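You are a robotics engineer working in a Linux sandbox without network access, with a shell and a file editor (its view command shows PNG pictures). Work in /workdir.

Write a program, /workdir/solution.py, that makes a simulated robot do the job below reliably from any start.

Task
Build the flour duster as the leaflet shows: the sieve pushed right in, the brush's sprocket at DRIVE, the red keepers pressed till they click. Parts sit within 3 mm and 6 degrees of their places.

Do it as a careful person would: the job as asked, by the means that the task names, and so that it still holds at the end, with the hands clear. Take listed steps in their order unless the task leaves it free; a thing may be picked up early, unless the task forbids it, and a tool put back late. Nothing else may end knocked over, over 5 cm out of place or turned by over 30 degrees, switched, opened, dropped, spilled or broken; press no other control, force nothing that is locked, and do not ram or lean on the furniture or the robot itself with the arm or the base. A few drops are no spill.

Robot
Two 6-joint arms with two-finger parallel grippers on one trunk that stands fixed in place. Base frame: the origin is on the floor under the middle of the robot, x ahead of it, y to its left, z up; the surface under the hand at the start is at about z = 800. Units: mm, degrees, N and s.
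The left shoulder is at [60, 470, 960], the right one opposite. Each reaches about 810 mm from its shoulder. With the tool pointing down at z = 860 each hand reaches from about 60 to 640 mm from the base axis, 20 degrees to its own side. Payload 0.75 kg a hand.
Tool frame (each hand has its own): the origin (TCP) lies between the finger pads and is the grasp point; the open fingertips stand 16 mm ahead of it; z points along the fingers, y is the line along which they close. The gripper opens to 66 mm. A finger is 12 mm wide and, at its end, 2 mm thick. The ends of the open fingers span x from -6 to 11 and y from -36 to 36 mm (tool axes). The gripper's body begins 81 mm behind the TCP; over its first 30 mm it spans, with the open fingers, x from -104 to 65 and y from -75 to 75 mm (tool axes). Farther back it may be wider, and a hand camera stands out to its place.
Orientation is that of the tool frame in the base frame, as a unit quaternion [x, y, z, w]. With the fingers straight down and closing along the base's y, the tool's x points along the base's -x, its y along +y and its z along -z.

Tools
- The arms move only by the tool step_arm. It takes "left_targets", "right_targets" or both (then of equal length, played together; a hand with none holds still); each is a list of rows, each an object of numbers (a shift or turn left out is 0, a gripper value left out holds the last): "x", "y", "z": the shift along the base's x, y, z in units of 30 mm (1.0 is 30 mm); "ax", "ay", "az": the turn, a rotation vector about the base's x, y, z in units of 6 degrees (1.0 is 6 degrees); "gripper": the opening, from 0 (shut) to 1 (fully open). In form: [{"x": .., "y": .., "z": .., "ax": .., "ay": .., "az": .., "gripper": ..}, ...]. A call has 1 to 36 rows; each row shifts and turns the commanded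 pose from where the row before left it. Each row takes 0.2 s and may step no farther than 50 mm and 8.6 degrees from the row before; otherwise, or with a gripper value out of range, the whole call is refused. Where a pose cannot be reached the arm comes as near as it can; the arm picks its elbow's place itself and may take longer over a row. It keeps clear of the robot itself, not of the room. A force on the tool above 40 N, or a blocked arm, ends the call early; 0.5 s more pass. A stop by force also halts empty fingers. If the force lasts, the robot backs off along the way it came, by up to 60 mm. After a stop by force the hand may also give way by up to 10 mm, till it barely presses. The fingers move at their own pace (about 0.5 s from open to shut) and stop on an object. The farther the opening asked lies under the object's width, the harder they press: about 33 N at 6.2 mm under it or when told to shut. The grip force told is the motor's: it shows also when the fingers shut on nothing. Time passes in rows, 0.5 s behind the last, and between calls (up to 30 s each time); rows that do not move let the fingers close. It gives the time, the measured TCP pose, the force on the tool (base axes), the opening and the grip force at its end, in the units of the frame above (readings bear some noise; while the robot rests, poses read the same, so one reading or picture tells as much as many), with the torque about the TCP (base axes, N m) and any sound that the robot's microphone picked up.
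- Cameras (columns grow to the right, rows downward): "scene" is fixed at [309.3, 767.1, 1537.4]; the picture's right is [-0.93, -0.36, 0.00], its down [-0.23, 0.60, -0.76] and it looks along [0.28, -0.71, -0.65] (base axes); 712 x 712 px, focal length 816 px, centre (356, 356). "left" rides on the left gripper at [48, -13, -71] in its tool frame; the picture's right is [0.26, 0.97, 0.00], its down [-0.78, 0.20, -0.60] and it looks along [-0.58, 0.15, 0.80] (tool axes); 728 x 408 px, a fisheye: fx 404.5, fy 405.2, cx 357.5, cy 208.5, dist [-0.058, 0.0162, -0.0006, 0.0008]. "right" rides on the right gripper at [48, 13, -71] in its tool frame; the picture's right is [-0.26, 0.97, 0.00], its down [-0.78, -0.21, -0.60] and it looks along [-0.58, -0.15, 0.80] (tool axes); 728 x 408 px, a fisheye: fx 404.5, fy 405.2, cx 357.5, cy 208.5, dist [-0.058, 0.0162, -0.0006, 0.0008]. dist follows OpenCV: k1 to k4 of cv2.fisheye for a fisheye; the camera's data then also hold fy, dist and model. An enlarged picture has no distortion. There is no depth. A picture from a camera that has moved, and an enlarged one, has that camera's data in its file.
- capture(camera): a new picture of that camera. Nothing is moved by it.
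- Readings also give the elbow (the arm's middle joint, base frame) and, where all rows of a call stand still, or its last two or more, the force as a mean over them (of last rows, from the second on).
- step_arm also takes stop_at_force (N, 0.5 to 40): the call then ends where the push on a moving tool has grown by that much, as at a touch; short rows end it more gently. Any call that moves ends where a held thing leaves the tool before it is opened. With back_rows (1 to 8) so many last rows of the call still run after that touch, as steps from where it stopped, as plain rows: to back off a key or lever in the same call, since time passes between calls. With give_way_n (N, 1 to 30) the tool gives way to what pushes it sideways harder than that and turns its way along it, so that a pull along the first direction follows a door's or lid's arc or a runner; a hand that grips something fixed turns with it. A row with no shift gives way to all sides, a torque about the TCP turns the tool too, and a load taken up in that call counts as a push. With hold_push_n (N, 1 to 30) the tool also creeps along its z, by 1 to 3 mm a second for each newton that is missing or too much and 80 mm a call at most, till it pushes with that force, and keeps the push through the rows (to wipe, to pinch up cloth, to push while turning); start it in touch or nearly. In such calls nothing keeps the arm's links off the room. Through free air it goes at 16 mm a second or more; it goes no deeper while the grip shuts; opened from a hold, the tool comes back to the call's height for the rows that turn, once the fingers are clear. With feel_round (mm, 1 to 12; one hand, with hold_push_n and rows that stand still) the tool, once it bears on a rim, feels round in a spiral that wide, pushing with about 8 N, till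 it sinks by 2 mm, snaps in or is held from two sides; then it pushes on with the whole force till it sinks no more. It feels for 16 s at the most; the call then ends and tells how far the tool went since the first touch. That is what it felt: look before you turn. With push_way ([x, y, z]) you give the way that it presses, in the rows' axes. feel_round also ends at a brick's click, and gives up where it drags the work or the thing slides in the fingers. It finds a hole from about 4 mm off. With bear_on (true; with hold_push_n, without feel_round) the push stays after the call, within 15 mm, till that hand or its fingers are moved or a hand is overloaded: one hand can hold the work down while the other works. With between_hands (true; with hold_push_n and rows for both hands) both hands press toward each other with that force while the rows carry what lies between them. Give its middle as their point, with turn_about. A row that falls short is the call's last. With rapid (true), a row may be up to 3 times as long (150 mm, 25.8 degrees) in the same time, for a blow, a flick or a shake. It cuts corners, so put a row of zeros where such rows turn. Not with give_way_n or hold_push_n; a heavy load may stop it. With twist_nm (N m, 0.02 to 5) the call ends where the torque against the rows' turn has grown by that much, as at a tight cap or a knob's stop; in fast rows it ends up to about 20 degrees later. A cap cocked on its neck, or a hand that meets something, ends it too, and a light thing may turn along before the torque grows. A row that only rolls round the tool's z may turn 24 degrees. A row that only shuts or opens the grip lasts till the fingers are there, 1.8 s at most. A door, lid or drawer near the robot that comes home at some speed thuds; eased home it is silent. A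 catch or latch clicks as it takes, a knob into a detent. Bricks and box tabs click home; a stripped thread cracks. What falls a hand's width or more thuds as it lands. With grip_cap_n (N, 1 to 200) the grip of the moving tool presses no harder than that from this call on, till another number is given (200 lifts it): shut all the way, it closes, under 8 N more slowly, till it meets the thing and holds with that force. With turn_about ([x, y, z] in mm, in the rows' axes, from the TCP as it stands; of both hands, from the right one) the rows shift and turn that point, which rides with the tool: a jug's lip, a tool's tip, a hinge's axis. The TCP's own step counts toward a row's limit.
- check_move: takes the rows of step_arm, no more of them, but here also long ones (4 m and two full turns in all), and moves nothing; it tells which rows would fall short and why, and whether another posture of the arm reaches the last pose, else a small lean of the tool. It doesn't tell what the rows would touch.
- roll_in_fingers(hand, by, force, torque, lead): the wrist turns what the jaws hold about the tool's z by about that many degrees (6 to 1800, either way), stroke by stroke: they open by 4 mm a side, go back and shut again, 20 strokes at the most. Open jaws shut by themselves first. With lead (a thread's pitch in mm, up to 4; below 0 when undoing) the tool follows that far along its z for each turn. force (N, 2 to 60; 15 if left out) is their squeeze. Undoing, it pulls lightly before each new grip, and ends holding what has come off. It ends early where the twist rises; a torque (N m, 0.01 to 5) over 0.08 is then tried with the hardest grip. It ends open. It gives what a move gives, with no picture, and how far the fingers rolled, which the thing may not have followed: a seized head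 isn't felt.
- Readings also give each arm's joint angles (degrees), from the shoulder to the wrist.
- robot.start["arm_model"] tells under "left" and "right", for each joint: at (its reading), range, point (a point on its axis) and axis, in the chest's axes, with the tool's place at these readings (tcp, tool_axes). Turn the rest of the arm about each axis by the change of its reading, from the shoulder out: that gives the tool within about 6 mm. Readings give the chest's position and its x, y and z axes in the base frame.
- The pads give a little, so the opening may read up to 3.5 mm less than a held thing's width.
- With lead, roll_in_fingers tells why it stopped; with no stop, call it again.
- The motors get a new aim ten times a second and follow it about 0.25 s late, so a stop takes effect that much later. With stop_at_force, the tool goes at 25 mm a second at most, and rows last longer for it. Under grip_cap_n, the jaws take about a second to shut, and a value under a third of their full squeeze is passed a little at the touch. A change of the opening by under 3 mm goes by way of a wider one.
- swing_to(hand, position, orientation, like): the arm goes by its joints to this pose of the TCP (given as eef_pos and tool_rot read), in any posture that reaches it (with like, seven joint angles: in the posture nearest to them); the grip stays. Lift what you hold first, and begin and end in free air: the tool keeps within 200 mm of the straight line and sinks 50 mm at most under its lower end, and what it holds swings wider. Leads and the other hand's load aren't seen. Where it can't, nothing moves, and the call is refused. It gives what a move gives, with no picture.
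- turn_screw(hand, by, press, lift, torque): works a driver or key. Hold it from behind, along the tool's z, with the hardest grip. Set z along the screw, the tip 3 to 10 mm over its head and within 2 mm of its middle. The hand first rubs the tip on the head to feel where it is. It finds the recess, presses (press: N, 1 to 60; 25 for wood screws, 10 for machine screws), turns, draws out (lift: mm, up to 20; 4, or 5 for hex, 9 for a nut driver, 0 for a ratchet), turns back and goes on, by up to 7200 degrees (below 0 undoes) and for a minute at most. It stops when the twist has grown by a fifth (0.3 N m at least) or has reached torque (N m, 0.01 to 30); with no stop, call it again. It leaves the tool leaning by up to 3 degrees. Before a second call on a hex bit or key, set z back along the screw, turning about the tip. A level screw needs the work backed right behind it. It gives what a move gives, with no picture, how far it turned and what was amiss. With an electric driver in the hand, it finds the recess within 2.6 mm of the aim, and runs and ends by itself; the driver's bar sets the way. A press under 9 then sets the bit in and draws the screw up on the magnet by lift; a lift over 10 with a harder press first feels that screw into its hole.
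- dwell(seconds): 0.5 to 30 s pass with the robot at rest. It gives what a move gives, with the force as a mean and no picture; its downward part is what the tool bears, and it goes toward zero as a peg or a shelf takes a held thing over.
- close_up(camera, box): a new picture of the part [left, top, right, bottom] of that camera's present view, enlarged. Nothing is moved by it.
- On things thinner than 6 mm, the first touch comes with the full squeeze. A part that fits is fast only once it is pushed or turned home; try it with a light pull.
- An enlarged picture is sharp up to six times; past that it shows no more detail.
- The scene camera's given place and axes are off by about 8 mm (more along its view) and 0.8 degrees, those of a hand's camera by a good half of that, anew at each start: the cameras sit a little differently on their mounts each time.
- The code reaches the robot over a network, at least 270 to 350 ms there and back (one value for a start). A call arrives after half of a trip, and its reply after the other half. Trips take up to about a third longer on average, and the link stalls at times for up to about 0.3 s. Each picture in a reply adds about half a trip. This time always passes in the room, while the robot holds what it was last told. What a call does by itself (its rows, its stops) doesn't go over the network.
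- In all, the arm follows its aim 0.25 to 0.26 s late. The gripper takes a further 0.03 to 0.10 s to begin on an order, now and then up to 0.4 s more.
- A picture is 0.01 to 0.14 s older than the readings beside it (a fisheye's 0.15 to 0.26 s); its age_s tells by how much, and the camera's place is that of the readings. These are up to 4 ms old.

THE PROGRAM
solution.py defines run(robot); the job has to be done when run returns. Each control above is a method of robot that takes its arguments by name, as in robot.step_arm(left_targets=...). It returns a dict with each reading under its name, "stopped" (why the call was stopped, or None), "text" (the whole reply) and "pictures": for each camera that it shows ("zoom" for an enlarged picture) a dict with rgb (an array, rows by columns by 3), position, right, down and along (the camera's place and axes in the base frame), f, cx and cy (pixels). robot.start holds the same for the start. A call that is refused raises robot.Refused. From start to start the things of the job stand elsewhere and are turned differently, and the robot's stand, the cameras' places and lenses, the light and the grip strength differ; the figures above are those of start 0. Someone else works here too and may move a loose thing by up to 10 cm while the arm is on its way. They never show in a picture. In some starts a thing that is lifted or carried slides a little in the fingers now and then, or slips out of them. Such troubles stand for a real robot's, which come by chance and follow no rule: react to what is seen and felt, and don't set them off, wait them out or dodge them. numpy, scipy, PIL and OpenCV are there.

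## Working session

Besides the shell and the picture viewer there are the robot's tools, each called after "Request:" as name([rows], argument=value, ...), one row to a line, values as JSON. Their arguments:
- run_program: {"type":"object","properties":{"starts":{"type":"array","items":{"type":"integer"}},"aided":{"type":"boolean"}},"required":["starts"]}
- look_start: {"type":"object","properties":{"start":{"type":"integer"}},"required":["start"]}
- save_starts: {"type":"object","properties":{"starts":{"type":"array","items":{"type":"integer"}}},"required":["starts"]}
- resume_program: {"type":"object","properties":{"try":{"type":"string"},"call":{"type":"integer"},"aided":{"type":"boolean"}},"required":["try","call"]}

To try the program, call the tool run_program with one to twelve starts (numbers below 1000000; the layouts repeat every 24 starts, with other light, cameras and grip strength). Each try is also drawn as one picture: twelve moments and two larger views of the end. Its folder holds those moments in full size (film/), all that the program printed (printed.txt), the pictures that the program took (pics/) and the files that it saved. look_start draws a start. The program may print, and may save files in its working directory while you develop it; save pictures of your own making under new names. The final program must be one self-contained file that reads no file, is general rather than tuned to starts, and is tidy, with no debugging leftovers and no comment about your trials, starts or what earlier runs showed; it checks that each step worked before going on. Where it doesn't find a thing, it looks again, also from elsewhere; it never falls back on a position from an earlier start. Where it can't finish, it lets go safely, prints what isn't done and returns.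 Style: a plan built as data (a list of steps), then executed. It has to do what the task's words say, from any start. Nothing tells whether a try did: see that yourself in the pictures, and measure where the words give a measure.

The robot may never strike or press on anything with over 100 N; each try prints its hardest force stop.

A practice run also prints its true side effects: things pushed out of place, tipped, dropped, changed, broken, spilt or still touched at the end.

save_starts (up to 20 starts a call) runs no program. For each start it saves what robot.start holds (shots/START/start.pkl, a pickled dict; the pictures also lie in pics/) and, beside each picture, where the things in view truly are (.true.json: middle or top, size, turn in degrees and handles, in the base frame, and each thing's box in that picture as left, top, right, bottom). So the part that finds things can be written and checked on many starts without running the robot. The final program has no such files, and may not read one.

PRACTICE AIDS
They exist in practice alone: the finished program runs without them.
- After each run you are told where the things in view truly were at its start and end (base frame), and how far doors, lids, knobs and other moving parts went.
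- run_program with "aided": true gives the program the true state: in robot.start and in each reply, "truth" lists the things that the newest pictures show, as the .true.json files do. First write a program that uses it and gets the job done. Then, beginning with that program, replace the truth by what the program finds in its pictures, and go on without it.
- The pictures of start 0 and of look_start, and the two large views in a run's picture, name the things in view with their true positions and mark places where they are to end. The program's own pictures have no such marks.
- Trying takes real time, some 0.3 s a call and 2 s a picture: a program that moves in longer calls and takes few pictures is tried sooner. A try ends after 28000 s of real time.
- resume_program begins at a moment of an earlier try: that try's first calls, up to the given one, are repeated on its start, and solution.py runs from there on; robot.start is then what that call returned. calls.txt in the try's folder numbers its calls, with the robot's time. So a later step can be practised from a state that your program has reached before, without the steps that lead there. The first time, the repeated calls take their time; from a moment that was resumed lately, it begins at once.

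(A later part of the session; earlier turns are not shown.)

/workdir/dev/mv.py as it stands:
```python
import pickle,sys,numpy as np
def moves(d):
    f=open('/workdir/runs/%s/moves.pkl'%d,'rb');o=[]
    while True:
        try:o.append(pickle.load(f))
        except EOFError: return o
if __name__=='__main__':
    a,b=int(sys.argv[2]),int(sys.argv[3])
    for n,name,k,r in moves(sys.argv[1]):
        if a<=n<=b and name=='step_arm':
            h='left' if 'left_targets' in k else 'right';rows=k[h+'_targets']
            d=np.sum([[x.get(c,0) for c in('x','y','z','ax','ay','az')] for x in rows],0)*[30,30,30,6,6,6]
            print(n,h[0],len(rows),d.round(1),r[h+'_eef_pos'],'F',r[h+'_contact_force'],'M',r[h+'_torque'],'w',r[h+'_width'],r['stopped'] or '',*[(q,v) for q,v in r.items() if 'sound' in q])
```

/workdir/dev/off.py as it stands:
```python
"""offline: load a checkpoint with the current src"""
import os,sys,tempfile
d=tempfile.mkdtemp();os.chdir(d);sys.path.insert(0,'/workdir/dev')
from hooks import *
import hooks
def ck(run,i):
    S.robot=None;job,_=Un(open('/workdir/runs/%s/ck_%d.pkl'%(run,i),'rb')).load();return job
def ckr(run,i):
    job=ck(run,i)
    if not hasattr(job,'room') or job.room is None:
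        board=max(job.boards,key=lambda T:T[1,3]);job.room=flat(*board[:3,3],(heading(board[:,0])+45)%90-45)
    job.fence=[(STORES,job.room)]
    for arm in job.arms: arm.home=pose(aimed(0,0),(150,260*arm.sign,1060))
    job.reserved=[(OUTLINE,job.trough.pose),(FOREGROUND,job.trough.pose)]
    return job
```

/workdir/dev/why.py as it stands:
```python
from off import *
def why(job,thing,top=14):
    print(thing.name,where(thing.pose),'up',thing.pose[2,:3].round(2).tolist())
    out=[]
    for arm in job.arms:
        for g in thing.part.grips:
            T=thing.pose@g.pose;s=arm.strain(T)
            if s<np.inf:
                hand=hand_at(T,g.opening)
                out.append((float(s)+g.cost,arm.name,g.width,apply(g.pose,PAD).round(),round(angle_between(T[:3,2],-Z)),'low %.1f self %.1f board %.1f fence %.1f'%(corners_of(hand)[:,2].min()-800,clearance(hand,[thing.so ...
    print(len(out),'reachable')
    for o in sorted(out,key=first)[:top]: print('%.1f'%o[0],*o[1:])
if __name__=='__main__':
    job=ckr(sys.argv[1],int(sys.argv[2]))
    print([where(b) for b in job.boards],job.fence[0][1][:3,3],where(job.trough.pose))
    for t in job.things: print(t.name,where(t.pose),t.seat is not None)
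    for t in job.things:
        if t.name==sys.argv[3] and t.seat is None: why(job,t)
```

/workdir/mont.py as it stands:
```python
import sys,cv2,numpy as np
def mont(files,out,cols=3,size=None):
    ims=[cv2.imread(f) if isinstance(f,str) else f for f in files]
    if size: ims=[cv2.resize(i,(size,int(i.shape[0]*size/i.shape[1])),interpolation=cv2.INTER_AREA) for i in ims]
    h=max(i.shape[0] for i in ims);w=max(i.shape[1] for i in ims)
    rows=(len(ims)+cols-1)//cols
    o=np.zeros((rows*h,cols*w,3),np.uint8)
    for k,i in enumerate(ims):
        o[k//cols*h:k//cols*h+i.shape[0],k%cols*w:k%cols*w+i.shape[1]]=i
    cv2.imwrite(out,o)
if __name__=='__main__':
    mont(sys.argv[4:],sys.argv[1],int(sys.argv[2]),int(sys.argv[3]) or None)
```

Request:
run_program(starts=[0,2,4,5,6,7,8,9,10,11,15,16], aided=true)

```text
start 0: the program ran to its end; ended at 178 s after 68 calls; force stops 0; side effects: none; picture: runs/028_start0/film.png
truly, at the start (base frame, mm): flour duster trough middle [600.0, -22.0, 844.0], turned 129.0 degrees; sieve drawer middle [743.0, 353.0, 821.0], turned -129.0 degrees; shaft bearing middle [356.0, 220.0, 809.0], turned -60.0 degrees; shaft bearing middle [493.0, 164.0, 813.0], turned 103.0 degrees; brush roller middle [521.0, -344.0, 833.0], turned -85.0 degrees; duster lid middle [636.0, -304.0, 824.0], turned -110.0 degrees; bearing keeper middle [511.0, 382.0, 821.0], turned 141.0 degrees; bearing keeper middle [428.0, 252.0, 813.0], turned -37.0 degrees; green parts board middle [640.0, 270.0, 808.0], turned -90.0 degrees
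truly, at the end (base frame, mm): flour duster trough middle [649.0, -53.0, 844.0], turned 132.0 degrees; sieve drawer middle [743.0, 353.0, 821.0], turned -129.0 degrees; shaft bearing middle [297.0, 278.0, 809.0], turned -136.0 degrees; shaft bearing middle [493.0, 164.0, 813.0], turned 103.0 degrees; brush roller middle [521.0, -344.0, 833.0], turned -85.0 degrees; duster lid middle [636.0, -304.0, 824.0], turned -110.0 degrees; bearing keeper middle [511.0, 382.0, 821.0], turned 141.0 degrees; bearing keeper middle [428.0, 252.0, 813.0], turned -37.0 degrees
truly, parts that move: dial turns from 0 (shut) to 355 (open) degrees: 0 at the start, 0 to 0 on the way, 0 at the end

start 2: the program ran to its end; ended at 628 s after 252 calls; force stops 0; side effects: none; picture: runs/028_start2/film.png
truly, at the start (base frame, mm): flour duster trough middle [531.0, 21.0, 844.0], turned -136.0 degrees; sieve drawer middle [692.0, 308.0, 824.0], turned -78.0 degrees; shaft bearing middle [588.0, 223.0, 817.0], turned 3.0 degrees; shaft bearing middle [379.0, 255.0, 809.0], turned -24.0 degrees; brush roller middle [551.0, -304.0, 833.0], turned -95.0 degrees; duster lid middle [680.0, -311.0, 824.0], turned -95.0 degrees; bearing keeper middle [534.0, 456.0, 819.0], turned 12.0 degrees; bearing keeper middle [584.0, 298.0, 821.0], turned -122.0 degrees; green fittings board middle [626.0, -306.0, 818.0], turned -95.0 degrees
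truly, at the end (base frame, mm): flour duster trough middle [377.0, 51.0, 844.0], turned -146.0 degrees; sieve drawer middle [365.0, 72.0, 837.0], turned -146.0 degrees; shaft bearing middle [300.0, -1.0, 851.0], turned 34.0 degrees; brush roller middle [374.0, 49.0, 856.0], turned -146.0 degrees; duster lid middle [375.0, 50.0, 896.0], turned 34.0 degrees; bearing keeper middle [455.0, 104.0, 874.0], turned -147.0 degrees; bearing keeper middle [299.0, -1.0, 874.0], turned -146.0 degrees
truly, parts that move: dial turns from 0 (shut) to 355 (open) degrees: 0 at the start, 0 to 0 on the way, 0 at the end

start 4: the program ran to its end; ended at 49 s after 21 calls; force stops 0; side effects: none; picture: runs/028_start4/film.png
truly, at the start (base frame, mm): flour duster trough middle [655.0, -67.0, 844.0], turned -104.0 degrees; sieve drawer middle [742.0, 265.0, 824.0], turned -90.0 degrees; shaft bearing middle [502.0, 199.0, 816.0], turned -65.0 degrees; brush roller middle [511.0, -418.0, 833.0], turned -82.0 degrees; duster lid middle [507.0, -138.0, 816.0], turned -87.0 degrees; bearing keeper middle [428.0, 134.0, 813.0], turned -180.0 degrees; bearing keeper middle [575.0, 161.0, 821.0], turned -171.0 degrees; tool box lid middle [570.0, 835.0, 975.0], turned to -0.0 degrees (shut 0.0, open 100.0); steel tool box middle [575.0, 844.0, 885.0], turned -90.0 degrees; dial middle [540.0, 500.0, 848.0], turned to 0.0 degrees (shut 0.0, open 355.0); kitchen timer middle [540.0, 500.0, 817.0], turned -90.0 degrees
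truly, at the end (base frame, mm): flour duster trough middle [706.0, -101.0, 844.0], turned -105.0 degrees; sieve drawer middle [742.0, 265.0, 824.0], turned -90.0 degrees; shaft bearing middle [567.0, 353.0, 816.0], turned -171.0 degrees; shaft bearing middle [502.0, 199.0, 816.0], turned -65.0 degrees; brush roller middle [511.0, -418.0, 833.0], turned -82.0 degrees; duster lid middle [507.0, -138.0, 816.0], turned -87.0 degrees; bearing keeper middle [428.0, 134.0, 813.0], turned -180.0 degrees; bearing keeper middle [575.0, 161.0, 821.0], turned -171.0 degrees
truly, parts that move: tool box lid turns from 0 (shut) to 100 (open) degrees: -0 at the start, -0 to -0 on the way, -0 at the end; dial turns from 0 (shut) to 355 (open) degrees: 0 at the start, 0 to 0 on the way, 0 at the end
                       ~~~~~~~~~~~~~~~~^^
  File "/workdir/runs/028_start4/src/e_world.py", line 255, in measure_arms
    joints, taken, good = arm.backward(np.array(views)) * (2, 1, 1, 1, 1, 0.5), [0], 0
                          ~~~~~~~~~~~~^^^^^^^^^^^^^^^^^
  File "/workdir/runs/028_start4/src/d_arm.py", line 131, in backward
    x, y, z = T[..., :3, 0], T[..., :3, 1], T[..., :3, 2]
              ~^^^^^^^^^^^^
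IndexError: too many indices for array: array is 1-dimensional, but 2 were indexed

start 5: the program ran to its end; ended at 883 s after 381 calls; force stops 0; side effects: none; picture: runs/028_start5/film.png
truly, at the start (base frame, mm): flour duster trough middle [523.0, -130.0, 844.0], turned 9.0 degrees; sieve drawer middle [721.0, 310.0, 824.0], turned 91.0 degrees; shaft bearing middle [630.0, 380.0, 817.0], turned -23.0 degrees; shaft bearing middle [626.0, 52.0, 809.0], turned 102.0 degrees; brush roller middle [551.0, -383.0, 833.0], turned -89.0 degrees; duster lid middle [708.0, -438.0, 824.0], turned -116.0 degrees; bearing keeper middle [551.0, 257.0, 821.0], turned -148.0 degrees; bearing keeper middle [651.0, 123.0, 808.0], turned 29.0 degrees; tool box lid middle [570.0, 835.0, 975.0], turned to -0.0 degrees (shut 0.0, open 100.0); steel tool box middle [575.0, 844.0, 885.0], turned -90.0 degrees
truly, at the end (base frame, mm): flour duster trough middle [384.0, 49.0, 844.0], turned -144.0 degrees; sieve drawer middle [371.0, 69.0, 837.0], turned -144.0 degrees; shaft bearing middle [460.0, 105.0, 851.0], turned -144.0 degrees; shaft bearing middle [308.0, -6.0, 851.0], turned 36.0 degrees; brush roller middle [381.0, 47.0, 856.0], turned -144.0 degrees; duster lid middle [384.0, 49.0, 896.0], turned 36.0 degrees; bearing keeper middle [460.0, 104.0, 874.0], turned -144.0 degrees; bearing keeper middle [308.0, -6.0, 874.0], turned -144.0 degrees
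truly, parts that move: tool box lid turns from 0 (shut) to 100 (open) degrees: -0 at the start, -0 to -0 on the way, -0 at the end; dial turns from 0 (shut) to 355 (open) degrees: 0 at the start, 0 to 0 on the way, 0 at the end

start 6: the program ran to its end; ended at 655 s after 280 calls; force stops 0; side effects: none; picture: runs/028_start6/film.png
truly, at the start (base frame, mm): flour duster trough middle [447.0, 46.0, 844.0], turned 177.0 degrees; sieve drawer middle [671.0, 295.0, 817.0], turned -67.0 degrees; shaft bearing middle [599.0, 143.0, 809.0], turned 63.0 degrees; shaft bearing middle [465.0, 487.0, 817.0], turned -27.0 degrees; brush roller middle [529.0, -226.0, 833.0], turned -98.0 degrees; duster lid middle [692.0, -125.0, 824.0], turned 94.0 degrees; bearing keeper middle [489.0, 443.0, 821.0], turned -117.0 degrees; bearing keeper middle [534.0, 367.0, 821.0], turned 39.0 degrees; green fittings board middle [604.0, -232.0, 818.0], turned -98.0 degrees
truly, at the end (base frame, mm): flour duster trough middle [431.0, 47.0, 844.0], turned -148.0 degrees; sieve drawer middle [420.0, 68.0, 837.0], turned -148.0 degrees; shaft bearing middle [351.0, -1.0, 851.0], turned 32.0 degrees; shaft bearing middle [511.0, 97.0, 851.0], turned -148.0 degrees; brush roller middle [428.0, 46.0, 856.0], turned -148.0 degrees; duster lid middle [692.0, -125.0, 824.0], turned 94.0 degrees; bearing keeper middle [511.0, 97.0, 874.0], turned -148.0 degrees; bearing keeper middle [351.0, -2.0, 874.0], turned 32.0 degrees
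truly, parts that move: dial turns from 0 (shut) to 355 (open) degrees: 0 at the start, 0 to 0 on the way, 0 at the end

start 7: the program ran to its end; ended at 840 s after 352 calls; force stops 0; side effects: timer was pushed out of place; picture: runs/028_start7/film.png
truly, at the start (base frame, mm): flour duster trough middle [430.0, -90.0, 844.0], turned 4.0 degrees; sieve drawer middle [742.0, 261.0, 824.0], turned 20.0 degrees; shaft bearing middle [550.0, 178.0, 817.0], turned -12.0 degrees; shaft bearing middle [459.0, 25.0, 809.0], turned 128.0 degrees; brush roller middle [566.0, -364.0, 833.0], turned -90.0 degrees; duster lid middle [437.0, -285.0, 816.0], turned 96.0 degrees; bearing keeper middle [396.0, 135.0, 813.0], turned -32.0 degrees; bearing keeper middle [452.0, 202.0, 813.0], turned -8.0 degrees
truly, at the end (base frame, mm): flour duster trough middle [378.0, 36.0, 844.0], turned -142.0 degrees; sieve drawer middle [364.0, 55.0, 837.0], turned -142.0 degrees; shaft bearing middle [303.0, -22.0, 851.0], turned 38.0 degrees; shaft bearing middle [452.0, 93.0, 851.0], turned 38.0 degrees; brush roller middle [375.0, 33.0, 856.0], turned -142.0 degrees; duster lid middle [377.0, 34.0, 896.0], turned 38.0 degrees; bearing keeper middle [452.0, 93.0, 874.0], turned -142.0 degrees; bearing keeper middle [303.0, -22.0, 874.0], turned 38.0 degrees; green fittings board middle [640.0, -360.0, 818.0], turned -90.0 degrees
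truly, parts that move: dial turns from 0 (shut) to 355 (open) degrees: 0 at the start, 0 to 0.1 on the way, 0.1 at the end
  File "/workdir/runs/028_start7/src/f_skills.py", line 569, in secure
    if cover.seat is not None or self.holder(cover) or gap(cover.pose, self.trough.pose @ lid.seat)[0] < 40:
                                                       ~~~^^^^^^^^^^^^^^^^^^^^^^^^^^^^^^^^^^^^^^^^^
  File "/workdir/runs/028_start7/src/a_geometry.py", line 65, in gap
    return norm(A[:3, 3] - B[:3, 3]), norm(rotvec(A[:3, :3].T @ B[:3, :3]))
                ~^^^^^^^
TypeError: 'NoneType' object is not subscriptable

start 8: the program ran to its end; ended at 438 s after 184 calls; force stops 0; side effects: none; picture: runs/028_start8/film.png
truly, at the start (base frame, mm): flour duster trough middle [604.0, 33.0, 844.0], turned -126.0 degrees; sieve drawer middle [716.0, 361.0, 824.0], turned 16.0 degrees; shaft bearing middle [582.0, 319.0, 817.0], turned 124.0 degrees; shaft bearing middle [569.0, 216.0, 817.0], turned 56.0 degrees; brush roller middle [512.0, -326.0, 833.0], turned -76.0 degrees; duster lid middle [646.0, -377.0, 824.0], turned -97.0 degrees; bearing keeper middle [559.0, 458.0, 821.0], turned -102.0 degrees; bearing keeper middle [533.0, 346.0, 821.0], turned 18.0 degrees; tool box lid middle [570.0, 935.0, 975.0], turned to -0.0 degrees (shut 0.0, open 100.0); dial middle [540.0, 600.0, 848.0], turned to 0.0 degrees (shut 0.0, open 355.0); kitchen timer middle [540.0, 600.0, 817.0], turned -90.0 degrees; steel tool box middle [575.0, 944.0, 885.0], turned -90.0 degrees; green fittings board middle [584.0, -305.0, 818.0], turned -76.0 degrees
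truly, at the end (base frame, mm): flour duster trough middle [377.0, 52.0, 844.0], turned -146.0 degrees; sieve drawer middle [364.0, 72.0, 837.0], turned -146.0 degrees; shaft bearing middle [455.0, 105.0, 851.0], turned 34.0 degrees; shaft bearing middle [300.0, -1.0, 851.0], turned 34.0 degrees; brush roller middle [758.0, -123.0, 820.0], turned -76.0 degrees; duster lid middle [645.0, -377.0, 824.0], turned -97.0 degrees; bearing keeper middle [559.0, 458.0, 821.0], turned -102.0 degrees; bearing keeper middle [533.0, 346.0, 821.0], turned 18.0 degrees
truly, parts that move: tool box lid turns from 0 (shut) to 100 (open) degrees: -0 at the start, -0 to -0 on the way, -0 at the end; dial turns from 0 (shut) to 355 (open) degrees: 0 at the start, 0 to 0 on the way, 0 at the end

start 9: the program ran to its end; ended at 241 s after 101 calls; force stops 0; side effects: none; picture: runs/028_start9/film.png
truly, at the start (base frame, mm): flour duster trough middle [618.0, 75.0, 844.0], turned -78.0 degrees; sieve drawer middle [736.0, 466.0, 820.0], turned 121.0 degrees; shaft bearing middle [581.0, 353.0, 817.0], turned 39.0 degrees; shaft bearing middle [458.0, 184.0, 809.0], turned -180.0 degrees; brush roller middle [568.0, -225.0, 833.0], turned -89.0 degrees; duster lid middle [352.0, -134.0, 816.0], turned -77.0 degrees; bearing keeper middle [358.0, 411.0, 813.0], turned -164.0 degrees; bearing keeper middle [610.0, 410.0, 821.0], turned -24.0 degrees
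truly, at the end (base frame, mm): flour duster trough middle [584.0, 71.0, 844.0], turned -72.0 degrees; sieve drawer middle [736.0, 466.0, 820.0], turned 121.0 degrees; shaft bearing middle [581.0, 353.0, 817.0], turned 39.0 degrees; shaft bearing middle [437.0, 245.0, 809.0], turned -120.0 degrees; brush roller middle [568.0, -225.0, 833.0], turned -89.0 degrees; duster lid middle [370.0, -174.0, 816.0], turned -165.0 degrees; bearing keeper middle [358.0, 411.0, 813.0], turned -164.0 degrees; bearing keeper middle [610.0, 410.0, 821.0], turned -24.0 degrees
truly, parts that move: dial turns from 0 (shut) to 355 (open) degrees: 0 at the start, 0 to 0 on the way, 0 at the end

start 10: the program ran to its end; ended at 278 s after 102 calls; force stops 0; side effects: none; picture: runs/028_start10/film.png
truly, at the start (base frame, mm): flour duster trough middle [403.0, 59.0, 844.0], turned 33.0 degrees; sieve drawer middle [441.0, 306.0, 812.0], turned -17.0 degrees; shaft bearing middle [567.0, 21.0, 809.0], turned 175.0 degrees; shaft bearing middle [582.0, 86.0, 809.0], turned 177.0 degrees; brush roller middle [515.0, -231.0, 833.0], turned -82.0 degrees; duster lid middle [650.0, -242.0, 824.0], turned 140.0 degrees; bearing keeper middle [593.0, 343.0, 821.0], turned 96.0 degrees; bearing keeper middle [607.0, 168.0, 813.0], turned 119.0 degrees; green fittings board middle [588.0, -217.0, 818.0], turned -82.0 degrees; green parts board middle [622.0, 361.0, 808.0], turned -84.0 degrees
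truly, at the end (base frame, mm): flour duster trough middle [391.0, 49.0, 844.0], turned -146.0 degrees; sieve drawer middle [377.0, 69.0, 837.0], turned -146.0 degrees; shaft bearing middle [567.0, 21.0, 809.0], turned 175.0 degrees; shaft bearing middle [645.0, 26.0, 809.0], turned 179.0 degrees; brush roller middle [515.0, -231.0, 833.0], turned -82.0 degrees; duster lid middle [650.0, -242.0, 824.0], turned 140.0 degrees; bearing keeper middle [593.0, 343.0, 821.0], turned 96.0 degrees; bearing keeper middle [607.0, 168.0, 813.0], turned 119.0 degrees
truly, parts that move: dial turns from 0 (shut) to 355 (open) degrees: 0 at the start, 0 to 0 on the way, 0 at the end

start 11: the program ran to its end; ended at 972 s after 421 calls; force stops 0; side effects: none; picture: runs/028_start11/film.png
truly, at the start (base frame, mm): flour duster trough middle [655.0, 8.0, 844.0], turned -89.0 degrees; sieve drawer middle [700.0, 339.0, 824.0], turned -84.0 degrees; shaft bearing middle [492.0, 204.0, 808.0], turned -130.0 degrees; shaft bearing middle [529.0, 114.0, 809.0], turned 122.0 degrees; brush roller middle [533.0, -331.0, 833.0], turned -74.0 degrees; duster lid middle [632.0, -305.0, 824.0], turned -95.0 degrees; bearing keeper middle [515.0, 309.0, 821.0], turned 76.0 degrees; bearing keeper middle [561.0, 213.0, 821.0], turned -52.0 degrees; green parts board middle [630.0, 331.0, 808.0], turned -84.0 degrees
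truly, at the end (base frame, mm): flour duster trough middle [379.0, 47.0, 844.0], turned -145.0 degrees; sieve drawer middle [365.0, 67.0, 837.0], turned -145.0 degrees; shaft bearing middle [301.0, -6.0, 851.0], turned 35.0 degrees; brush roller middle [376.0, 45.0, 856.0], turned -145.0 degrees; duster lid middle [377.0, 46.0, 896.0], turned -145.0 degrees; bearing keeper middle [456.0, 101.0, 874.0], turned 36.0 degrees; bearing keeper middle [302.0, -6.0, 874.0], turned -145.0 degrees
truly, parts that move: dial turns from 0 (shut) to 355 (open) degrees: 0 at the start, 0 to 0 on the way, 0 at the end

start 15: the program ran to its end; ended at 937 s after 402 calls; force stops 0; side effects: none; picture: runs/028_start15/film.png
truly, at the start (base frame, mm): flour duster trough middle [668.0, -67.0, 844.0], turned -84.0 degrees; sieve drawer middle [711.0, 220.0, 824.0], turned -90.0 degrees; shaft bearing middle [630.0, 333.0, 817.0], turned -87.0 degrees; shaft bearing middle [556.0, -145.0, 809.0], turned 38.0 degrees; brush roller middle [511.0, -376.0, 833.0], turned -87.0 degrees; duster lid middle [601.0, -419.0, 824.0], turned 90.0 degrees; bearing keeper middle [410.0, 87.0, 813.0], turned 34.0 degrees; bearing keeper middle [482.0, 123.0, 808.0], turned -115.0 degrees; green fittings board middle [585.0, -368.0, 818.0], turned -87.0 degrees
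truly, at the end (base frame, mm): flour duster trough middle [384.0, 31.0, 844.0], turned -145.0 degrees; sieve drawer middle [370.0, 51.0, 837.0], turned -145.0 degrees; shaft bearing middle [461.0, 85.0, 851.0], turned -145.0 degrees; shaft bearing middle [307.0, -23.0, 851.0], turned -145.0 degrees; brush roller middle [381.0, 29.0, 856.0], turned -145.0 degrees; duster lid middle [382.0, 30.0, 896.0], turned 35.0 degrees; bearing keeper middle [307.0, -23.0, 874.0], turned 35.0 degrees; bearing keeper middle [461.0, 85.0, 874.0], turned 35.0 degrees
truly, parts that move: dial turns from 0 (shut) to 355 (open) degrees: 0 at the start, 0 to 0 on the way, 0 at the end

start 16: the program ran to its end; ended at 680 s after 253 calls; force stops 0; side effects: none; picture: runs/028_start16/film.png
truly, at the start (base frame, mm): flour duster trough middle [684.0, 75.0, 844.0], turned 156.0 degrees; sieve drawer middle [543.0, 498.0, 814.0], turned -172.0 degrees; shaft bearing middle [499.0, 98.0, 809.0], turned 20.0 degrees; shaft bearing middle [585.0, 213.0, 809.0], turned 25.0 degrees; brush roller middle [571.0, -262.0, 833.0], turned -82.0 degrees; duster lid middle [742.0, -301.0, 824.0], turned -96.0 degrees; bearing keeper middle [634.0, 386.0, 821.0], turned 99.0 degrees; bearing keeper middle [502.0, 181.0, 813.0], turned -115.0 degrees; green parts board middle [690.0, 379.0, 808.0], turned -91.0 degrees
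truly, at the end (base frame, mm): flour duster trough middle [414.0, 49.0, 844.0], turned -146.0 degrees; sieve drawer middle [401.0, 69.0, 837.0], turned -146.0 degrees; shaft bearing middle [492.0, 102.0, 851.0], turned 35.0 degrees; shaft bearing middle [337.0, -5.0, 851.0], turned 34.0 degrees; brush roller middle [411.0, 45.0, 856.0], turned -146.0 degrees; duster lid middle [744.0, -300.0, 824.0], turned -96.0 degrees; bearing keeper middle [492.0, 102.0, 874.0], turned 34.0 degrees; bearing keeper middle [337.0, -4.0, 874.0], turned -145.0 degrees
truly, parts that move: dial turns from 0 (shut) to 355 (open) degrees: 0 at the start, 0 to 0 on the way, 0 at the end
```

```bash
cd /workdir; for s in 0 2 4 5 6 7 8 9 10 11 15 16; do echo "== $s"; grep -h "PRINT\|Error\|STOPPED\|CENTRE\|AGAIN\|FEEL\|pop" runs/028_start$s/trace.txt | cut -c1-190; done
```

```text
== 0
[53 149s] PRINT bring the trough within reach: the trough is not where it was
[57 156s] PRINT bring the trough within reach: the trough is not where it was
[61 162s] PRINT bring the trough within reach: the trough is not where it was
[65 170s] PRINT bring the trough within reach: the trough is not where it was
[67 173s] PRINT Not done: bring the trough within reach
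== 2
== 4
[15 35s] PRINT measure the arms: the views of the trough disagree
IndexError: too many indices for array: array is 1-dimensional, but 2 were indexed
== 5
[144 342s] STOPPED stopped in row 17 (left hand): the held thing left the tool; the commanded pose is now the measured one
[144 342s] PRINT push the sieve in: the left arm did not get there: stopped in row 17 (left hand): the held thing left the tool; the commanded pose is now the measured one
== 6
[265 631s] PRINT put the lid on: no hand can take the lid
[269 636s] PRINT put the lid on: no hand can take the lid
[273 642s] PRINT put the lid on: no hand can take the lid
[277 647s] PRINT put the lid on: no hand can take the lid
[279 651s] PRINT Not done: put the lid on
== 7
[296 715s] PRINT put the lid on: the lid cannot be made out
[326 787s] SOUND pop
[334 804s] PRINT put the lid on: a keeper has popped out
[350 837s] PRINT put the lid on: the lid cannot be made out
TypeError: 'NoneType' object is not subscriptable
== 8
[97 252s] PRESS AGAIN
[163 398s] STOPPED stopped in row 17 (right hand): the held thing left the tool; the commanded pose is now the measured one
[163 398s] PRINT lay the brush in: the right arm did not get there: stopped in row 17 (right hand): the held thing left the tool; the commanded pose is now the measured one
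[173 418s] PRINT lay the brush in: no hand can take the brush
[177 424s] PRINT lay the brush in: no hand can take the brush
[181 430s] PRINT lay the brush in: no hand can take the brush
[183 434s] PRINT Not done: lay the brush in
== 9
[86 213s] PRINT bring the trough within reach: the fingers missed the trough
[90 219s] PRINT bring the trough within reach: the trough is not where it was
[94 226s] PRINT bring the trough within reach: the trough is not where it was
[98 232s] PRINT bring the trough within reach: the trough is not where it was
[100 235s] PRINT Not done: bring the trough within reach
== 10
[82 227s] PRINT seat the bearing opposite DRIVE: the fingers missed the bearing
[91 252s] PRINT seat the bearing opposite DRIVE: no hand can take the bearing
[95 259s] PRINT seat the bearing opposite DRIVE: no hand can take the bearing
[99 267s] PRINT seat the bearing opposite DRIVE: no hand can take the bearing
[101 273s] PRINT Not done: seat the bearing opposite DRIVE
== 11
[156 365s] PRESS AGAIN
[255 597s] CENTRE BRUSH
[339 791s] SOUND pop
[342 796s] PRINT put the lid on: the lid does not go in
[356 829s] PRESS AGAIN
[375 865s] PRESS AGAIN
[382 881s] SOUND pop
== 15
[24 64s] PRINT measure the arms: the views of the trough disagree
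[314 736s] SOUND pop
[322 754s] PRINT put the lid on: a keeper has popped out
[344 797s] PRESS AGAIN
[350 810s] SOUND pop
[359 833s] PRESS AGAIN
[368 852s] SOUND pop
== 16
[38 114s] PRINT bring the trough within reach: no hand can take the bearing
[223 569s] PRINT put the lid on: the lid is not where it was
[232 602s] PRINT put the lid on: the lid is not where it was
[241 636s] PRINT put the lid on: the lid is not where it was
[250 670s] PRINT put the lid on: the lid is not where it was
[252 673s] PRINT Not done: put the lid on
```

```bash
cd /workdir; t() { awk -v a=$2 -v b=$3 '{n=substr($1,2)+0} n>=a && n<=b' runs/028_start$1/trace.txt | cut -c1-175; }; echo == 0; t 0 48 58; echo == 9; t 9 66 91; echo == 16; t 16 212 226; echo == 7; t 7 280 300
```

```text
== 0
[48 138s]   push lag [ 0.2 -0.5 -0.5] F [1.3, -0.8, 3.6] w 14.0
[51 142s] stroke 26 of 26 to (375.0 50.0 0.0 y-146.0 t0.0) goal (375.0 50.0 0.0 y-146.0 t0.0)
[51 142s] take trough left w62 pad [40.  0. 79.] tilt 38 q [-39.  51.  49. -10.  43.  17.]
[53 149s] refine trough edges 0.16 rating 0.54 (610.0 -5.5 5.8 y132.3 t1.5) moved 10.8 3.0 err [-38.2  48.3   5.8] y0 tilt 0
[53 149s] PRINT bring the trough within reach: the trough is not where it was
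[55 152s] stroke 27 of 27 to (375.0 50.0 0.0 y-146.0 t0.0) goal (375.0 50.0 0.0 y-146.0 t0.0)
[55 152s] take trough left w62 pad [40.  0. 79.] tilt 38 q [-39.  51.  49. -10.  43.  17.]
[57 156s] refine trough edges 0.16 rating 0.55 (614.5 -9.9 6.4 y131.4 t1.3) moved 10.9 2.1 err [-34.3  44.1   6.4] y-1 tilt 0
[57 156s] PRINT bring the trough within reach: the trough is not where it was
== 9
[66 174s] set_down bearing (440.0 245.0 0.0 y60.0 t0.0) q [-30.  29.  96.  -0.  54.  -0.]
[68 178s] hold bearing True 0.59 w14.2 moved [-0.1 -0.3 -0.9  0.5  0.5 -0. ] err [ 2.9 -1.6 -1. ] y-1 tilt 1
[69 182s]   reach 1 [-0.9  0.4  1.2] (3,)
[70 183s]   push lag [0.2 1.8 0.3] F [-1.3, 0.9, 9.1] w 14.2
[73 188s] stroke 24 of 24 to (385.0 50.0 0.0 y-146.0 t0.0) goal (385.0 50.0 0.0 y-146.0 t0.0)
[73 188s] take trough left w62 pad [-40.   0.  79.] tilt 45 q [-22.  52.  51. -44.  57.  75.]
[75 194s] refine trough edges 0.42 rating 1.44 (619.6 73.1 -0.3 y-78.4 t0.3) moved 1.2 0.4 err [ 1.5 -2.1 -0.3] y-0 tilt 0
[80 204s]   home_in True 5 [ 1.  -0.3 -1.3] [ 0.4 -0.2 -0.2]
[81 206s]   push lag [-5.7 -4.1 -5.9] F [-7.9, 9.3, 9.5] w 65.7
[83 208s]   reach 2 [ 3.1 -6.5  6.3] (1.3, 2)
[86 213s] PRINT bring the trough within reach: the fingers missed the trough
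[88 215s] stroke 24 of 24 to (385.0 50.0 0.0 y-146.0 t0.0) goal (385.0 50.0 0.0 y-146.0 t0.0)
[88 215s] take trough left w62 pad [-40.   0.  79.] tilt 45 q [-22.  52.  52. -44.  57.  75.]
[90 219s] refine trough edges 0.12 rating 0.41 (612.7 73.5 -0.6 y-79.5 t2.9) moved 6.9 3.2 err [30.7  1.5 -0.7] y-8 tilt 0
[90 219s] PRINT bring the trough within reach: the trough is not where it was
== 16
[214 532s] trough by left 0.68 moved [ 1.1  0.7 -1.1 -0.   0.1 -0.2] (415.1 51.6 0.1 y-145.2 t0.2) err [2.2 1.5 0.1] y-0 tilt 0
[214 532s]   ray [-0.07, 0.51, -0.86]
[214 532s] INSPECT keeper left 0.63 [ 0.2  0.2  0.8  0.  -0.3  0.3] err [3.  0.9 0.8] y0 tilt 0
[214 532s]   ray [-0.07, 0.51, -0.86]
[214 532s]   MISFIT [0.8 0.3] [ 0.2  0.2  0.8  0.  -0.3  0.3]
[214 532s] == step 11 check that the sieve is still right in
[216 537s] trough by left 0.55 moved [-0.4 -0.5  0.3  0.  -0.1 -0. ] (415.1 52.1 0.4 y-145.2 t0.1) err [2.2 2.1 0.4] y-0 tilt 0
[216 537s]   ray [-0.15, 0.59, -0.79]
[216 537s] INSPECT sieve left 0.40 [-0.6 -0.5  0.2 -1.3 -1.1  0.2] err [2.1 2.3 0.2] y0 tilt 0
[216 537s]   ray [-0.15, 0.59, -0.79]
[216 537s]   MISFIT [0.4 1.1] [-0.6 -0.5  0.2 -1.3 -1.1  0.2]
[216 537s] == step 12 put the lid on
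[219 549s] spot lid right 1.69 (746.7 -300.1 10.7 y83.2 t0.2) err [ 2.6 -0.1  2.7] y-1 tilt 0 0.8s
[219 549s] take lid left w14 pad [ 0.  0. 22.] tilt 7 q [-50.  61.  32.   6.  92.  47.]
[223 569s] refine lid edges 0.00 rating 0.00 (746.7 -300.1 10.7 y83.2 t0.2) moved 0.0 0.0 err [ 2.6 -0.1  2.7] y-1 tilt 0
[223 569s] PRINT put the lid on: the lid is not where it was
== 7
[280 684s] spot lid right 1.21 (433.6 -288.1 -1.3 y96.5 t0.6) err [-3.3 -3.2 -1.3] y0 tilt 0 0.8s
[282 688s] spot lid right 1.20 (434.5 -287.5 -1.0 y96.6 t0.7) err [-2.4 -2.7 -1. ] y1 tilt 0 0.9s
[285 692s] spot lid scene 1.67 (432.0 -284.8 2.5 y96.2 t0.6) err [-4.9  0.1  2.5] y0 tilt 0 1.0s
[287 697s] spot lid right 1.09 (433.6 -288.3 -0.9 y96.2 t0.3) err [-3.3 -3.3 -0.9] y0 tilt 0 0.9s
[289 701s] spot lid right 1.30 (434.2 -287.5 -1.0 y96.5 t0.6) err [-2.7 -2.6 -1. ] y1 tilt 0 1.0s
[292 706s] spot lid scene 1.67 (432.0 -284.7 2.5 y96.2 t0.6) err [-4.9  0.2  2.5] y0 tilt 0 1.1s
[294 711s] spot lid right 1.01 (433.9 -288.1 -1.1 y96.5 t0.6) err [-3.  -3.3 -1.1] y0 tilt 0 0.8s
[296 715s] spot lid right 0.90 (434.1 -287.6 -0.8 y96.5 t0.6) err [-2.9 -2.8 -0.8] y1 tilt 0 1.1s
[296 715s] PRINT put the lid on: the lid cannot be made out
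```

```bash
cd /workdir; mkdir -p v; python mont.py v/a.png 3 420 runs/028_start7/fits/280_*.jpg runs/028_start7/fits/296_*.jpg runs/028_start16/fits/223_*.jpg runs/028_start9/fits/075_*.jpg runs/028_start9/fits/090_*.jpg $(ls runs/028_start6/fits/26*lid*.jpg | tail -1); t() { awk -v a=$2 -v b=$3 '{n=substr($1,2)+0} n>=a && n<=b' runs/028_start$1/trace.txt | cut -c1-175; }; python dev/mv.py 028_start9 76 86 | cut -c1-170;  python dev/mv.py 028_start16 219 223 | cut -c1-170; python dev/why.py 028_start6 12 lid | cut -c1-200; python dev/why.py 028_start16 12 lid | tail -15| cut -c1-200
```

```text
76 l 5 [ -0.2 -12.8  -9.    1.3  -1.5   0.3] [612.9, 143.9, 904.0] F [-10.6, 5.9, 3.8] M [-0.05, 0.25, -0.17] w 65.8 
77 l 5 [-6.4 -9.4 -0.5  0.1 -0.3 -1. ] [611.4, 142.8, 904.4] F [-4.1, 6.9, 4.4] M [0.01, 0.29, -0.28] w 65.8 
78 l 5 [-4.7 -8.  -1.1 -0.1  0.4 -1.2] [609.4, 139.6, 904.3] F [-10.4, 9.2, 4.5] M [-0.06, 0.07, 0.02] w 65.8 
79 l 5 [-2.7 -4.9 -0.8  0.1  0.4 -0.3] [607.3, 137.3, 904.5] F [-7.9, 8.3, 5.6] M [0.05, 0.24, -0.3] w 65.7 
80 l 5 [-0.4 -2.4 -1.2 -0.1  0.3 -0.1] [606.8, 133.2, 903.1] F [-9.6, 6.7, 3.2] M [-0.02, 0.07, -0.08] w 65.8 
81 l 4 [  2.7 -12.5 -14.8   0.4  -0.2  -0.1] [614.8, 125.1, 895.0] F [-7.9, 9.3, 9.5] M [0.03, 0.55, -0.39] w 65.7 
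82 l 2 [-5.2 -4.7 -2.4  0.1 -0.3 -1. ] [615.3, 124.3, 894.9] F [-1.9, 8.7, 11.8] M [0.13, 0.38, -0.28] w 65.3 
83 l 2 [-5.1 -4.1  3.9  0.  -0.4 -0.7] [614.8, 124.2, 895.3] F [16.6, 3.5, 10.9] M [0.21, 0.6, -0.42] w 64.4 
84 l 1 [0 0 0 0 0 0] [607.4, 118.1, 887.5] F [-0.4, 6.1, 4.4] M [-0.04, -0.1, 0.48] w 3.5 
85 l 1 [0 0 0 0 0 0] [594.8, 100.6, 885.3] F [9.5, -2.0, 3.8] M [0.15, 0.25, -0.23] w 64.7 
86 l 4 [-3.3 26.5 27.6 -0.2 -0.1  0.1] [583.0, 116.2, 895.1] F [17.2, -7.1, -3.3] M [-0.02, -0.14, 0.14] w 65.2 
220 r 18 [-468.9   67.4  134.1  -23.5   19.8    7.2] [161.5, -262.9, 1068.7] F [2.9, 5.7, 1.6] M [0.28, -0.03, 0.05] w 65.8 
221 l 36 [ 297.9 -208.2 -157.2    3.2    2.5  -96.9] [436.7, 52.8, 905.0] F [-5.4, 7.0, 0.1] M [0.08, 0.18, -0.02] w 34.1 
222 l 20 [  4.8  -6.2 -34.5  -0.1   0.1   0.2] [441.3, 48.7, 899.2] F [-15.1, 15.9, 25.8] M [0.2, -0.39, 0.22] w 31.4 
['(591.2 405.6 0.0 y21.0 t0.0)', '(606.8 -230.3 0.0 y82.5 t0.0)'] [591.2 405.6 800. ] (437.2 47.5 0.3 y-148.2 t0.3)
trough (437.2 47.5 0.3 y-148.2 t0.3) False
lid (696.3 -124.4 8.3 y94.1 t0.7) False
sieve (424.8 67.7 29.8 y-148.2 t0.3) True
brush (437.4 47.7 56.6 y-148.2 t0.3) True
keeper (517.3 97.3 60.3 y31.8 t0.3) True
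keeper (357.6 -1.9 61.4 y31.8 t0.3) True
bearing (517.2 97.2 42.1 y31.8 t0.3) True
bearing (357.5 -2.0 43.2 y31.8 t0.3) True
lid (696.3 -124.4 8.3 y94.1 t0.7) up [0.0, -0.01, 1.0]
3 reachable
5.8 right 54 [ 0.  0. 22.] 53 low 23.3 self 4.0 board 5.0 fence 5.0 [] [ 35.  61.  48. -50.  33.  65.]
9.1 right 54 [ 0.  0. 22.] 46 low 18.6 self 3.9 board 5.0 fence 5.0 [] [  35.   64.   39.  -33.   41. -131.]
10.1 right 54 [ 0.  0. 22.] 46 low 23.2 self 3.9 board 5.0 fence 5.0 [] [ 34.  65.  36. -32.  43.  47.]
99 reachable
4.7 right 54 [ 0.  0. 22.] 44 low 23.6 self 3.9 board 5.0 fence 5.0 [] [ 19.  57.  50. -30.  35.  44.]
5.1 right 54 [ 0.  0. 22.] 52 low 23.7 self 4.0 board 5.0 fence 5.0 [] [ 20.  55.  59. -50.  26.  64.]
5.5 right 54 [ 0.  0. 22.] 44 low 21.9 self 3.9 board 5.0 fence 5.0 [] [  19.   57.   52.  -31.   34. -135.]
5.6 right 54 [ 0.  0. 22.] 52 low 3.7 self 4.0 board -4.0 fence 5.0 [] [  20.   55.   60.  -52.   25. -114.]
8.6 right 54 [ 0.  0. 22.] 37 low 23.7 self 4.0 board 5.0 fence 5.0 [] [  18.   61.   39.  -19.   47. -147.]
9.7 right 54 [ 0.  0. 22.] 37 low 23.7 self 4.0 board 5.0 fence 5.0 [] [ 18.  62.  36. -18.  48.  32.]
10.5 left 13.6 [ 0.  0. 22.] 1 low 25.8 self 5.0 board 5.0 fence 5.0 [] [-48.  61.  32.  -0.  88.  47.]
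10.6 left 13.6 [ 0.  0. 22.] 8 low 25.2 self 5.0 board 5.0 fence 5.0 [] [-49.  61.  32.   5.  93.  46.]
10.6 left 13.6 [ 0.  0. 22.] 7 low 25.2 self 5.0 board 5.0 fence 5.0 [] [-47.  61.  32.  -6.  83.  49.]
10.7 left 13.6 [ 0.  0. 22.] 16 low 24.7 self 4.9 board 5.0 fence 5.0 [] [-50.  61.  32.  11.  98.  46.]
10.7 left 13.6 [ 0.  0. 22.] 15 low 24.7 self 4.9 board 5.0 fence 5.0 [] [-46.  61.  32. -12.  78.  51.]
10.8 left 13.6 [ 0.  0. 22.] 23 low 24.2 self 4.5 board 5.0 fence 5.0 [] [-51.  62.  32.  16. 102.  46.]
11.0 left 13.6 [ 0.  0. 22.] 22 low 24.3 self 4.5 board 5.0 fence 5.0 [] [-45.  62.  32. -18.  73.  54.]
11.1 left 13.6 [ 0.  0. 22.] 31 low 24.0 self 4.2 board 5.0 fence 5.0 [] [-52.  63.  32.  21. 107.  46.]
```

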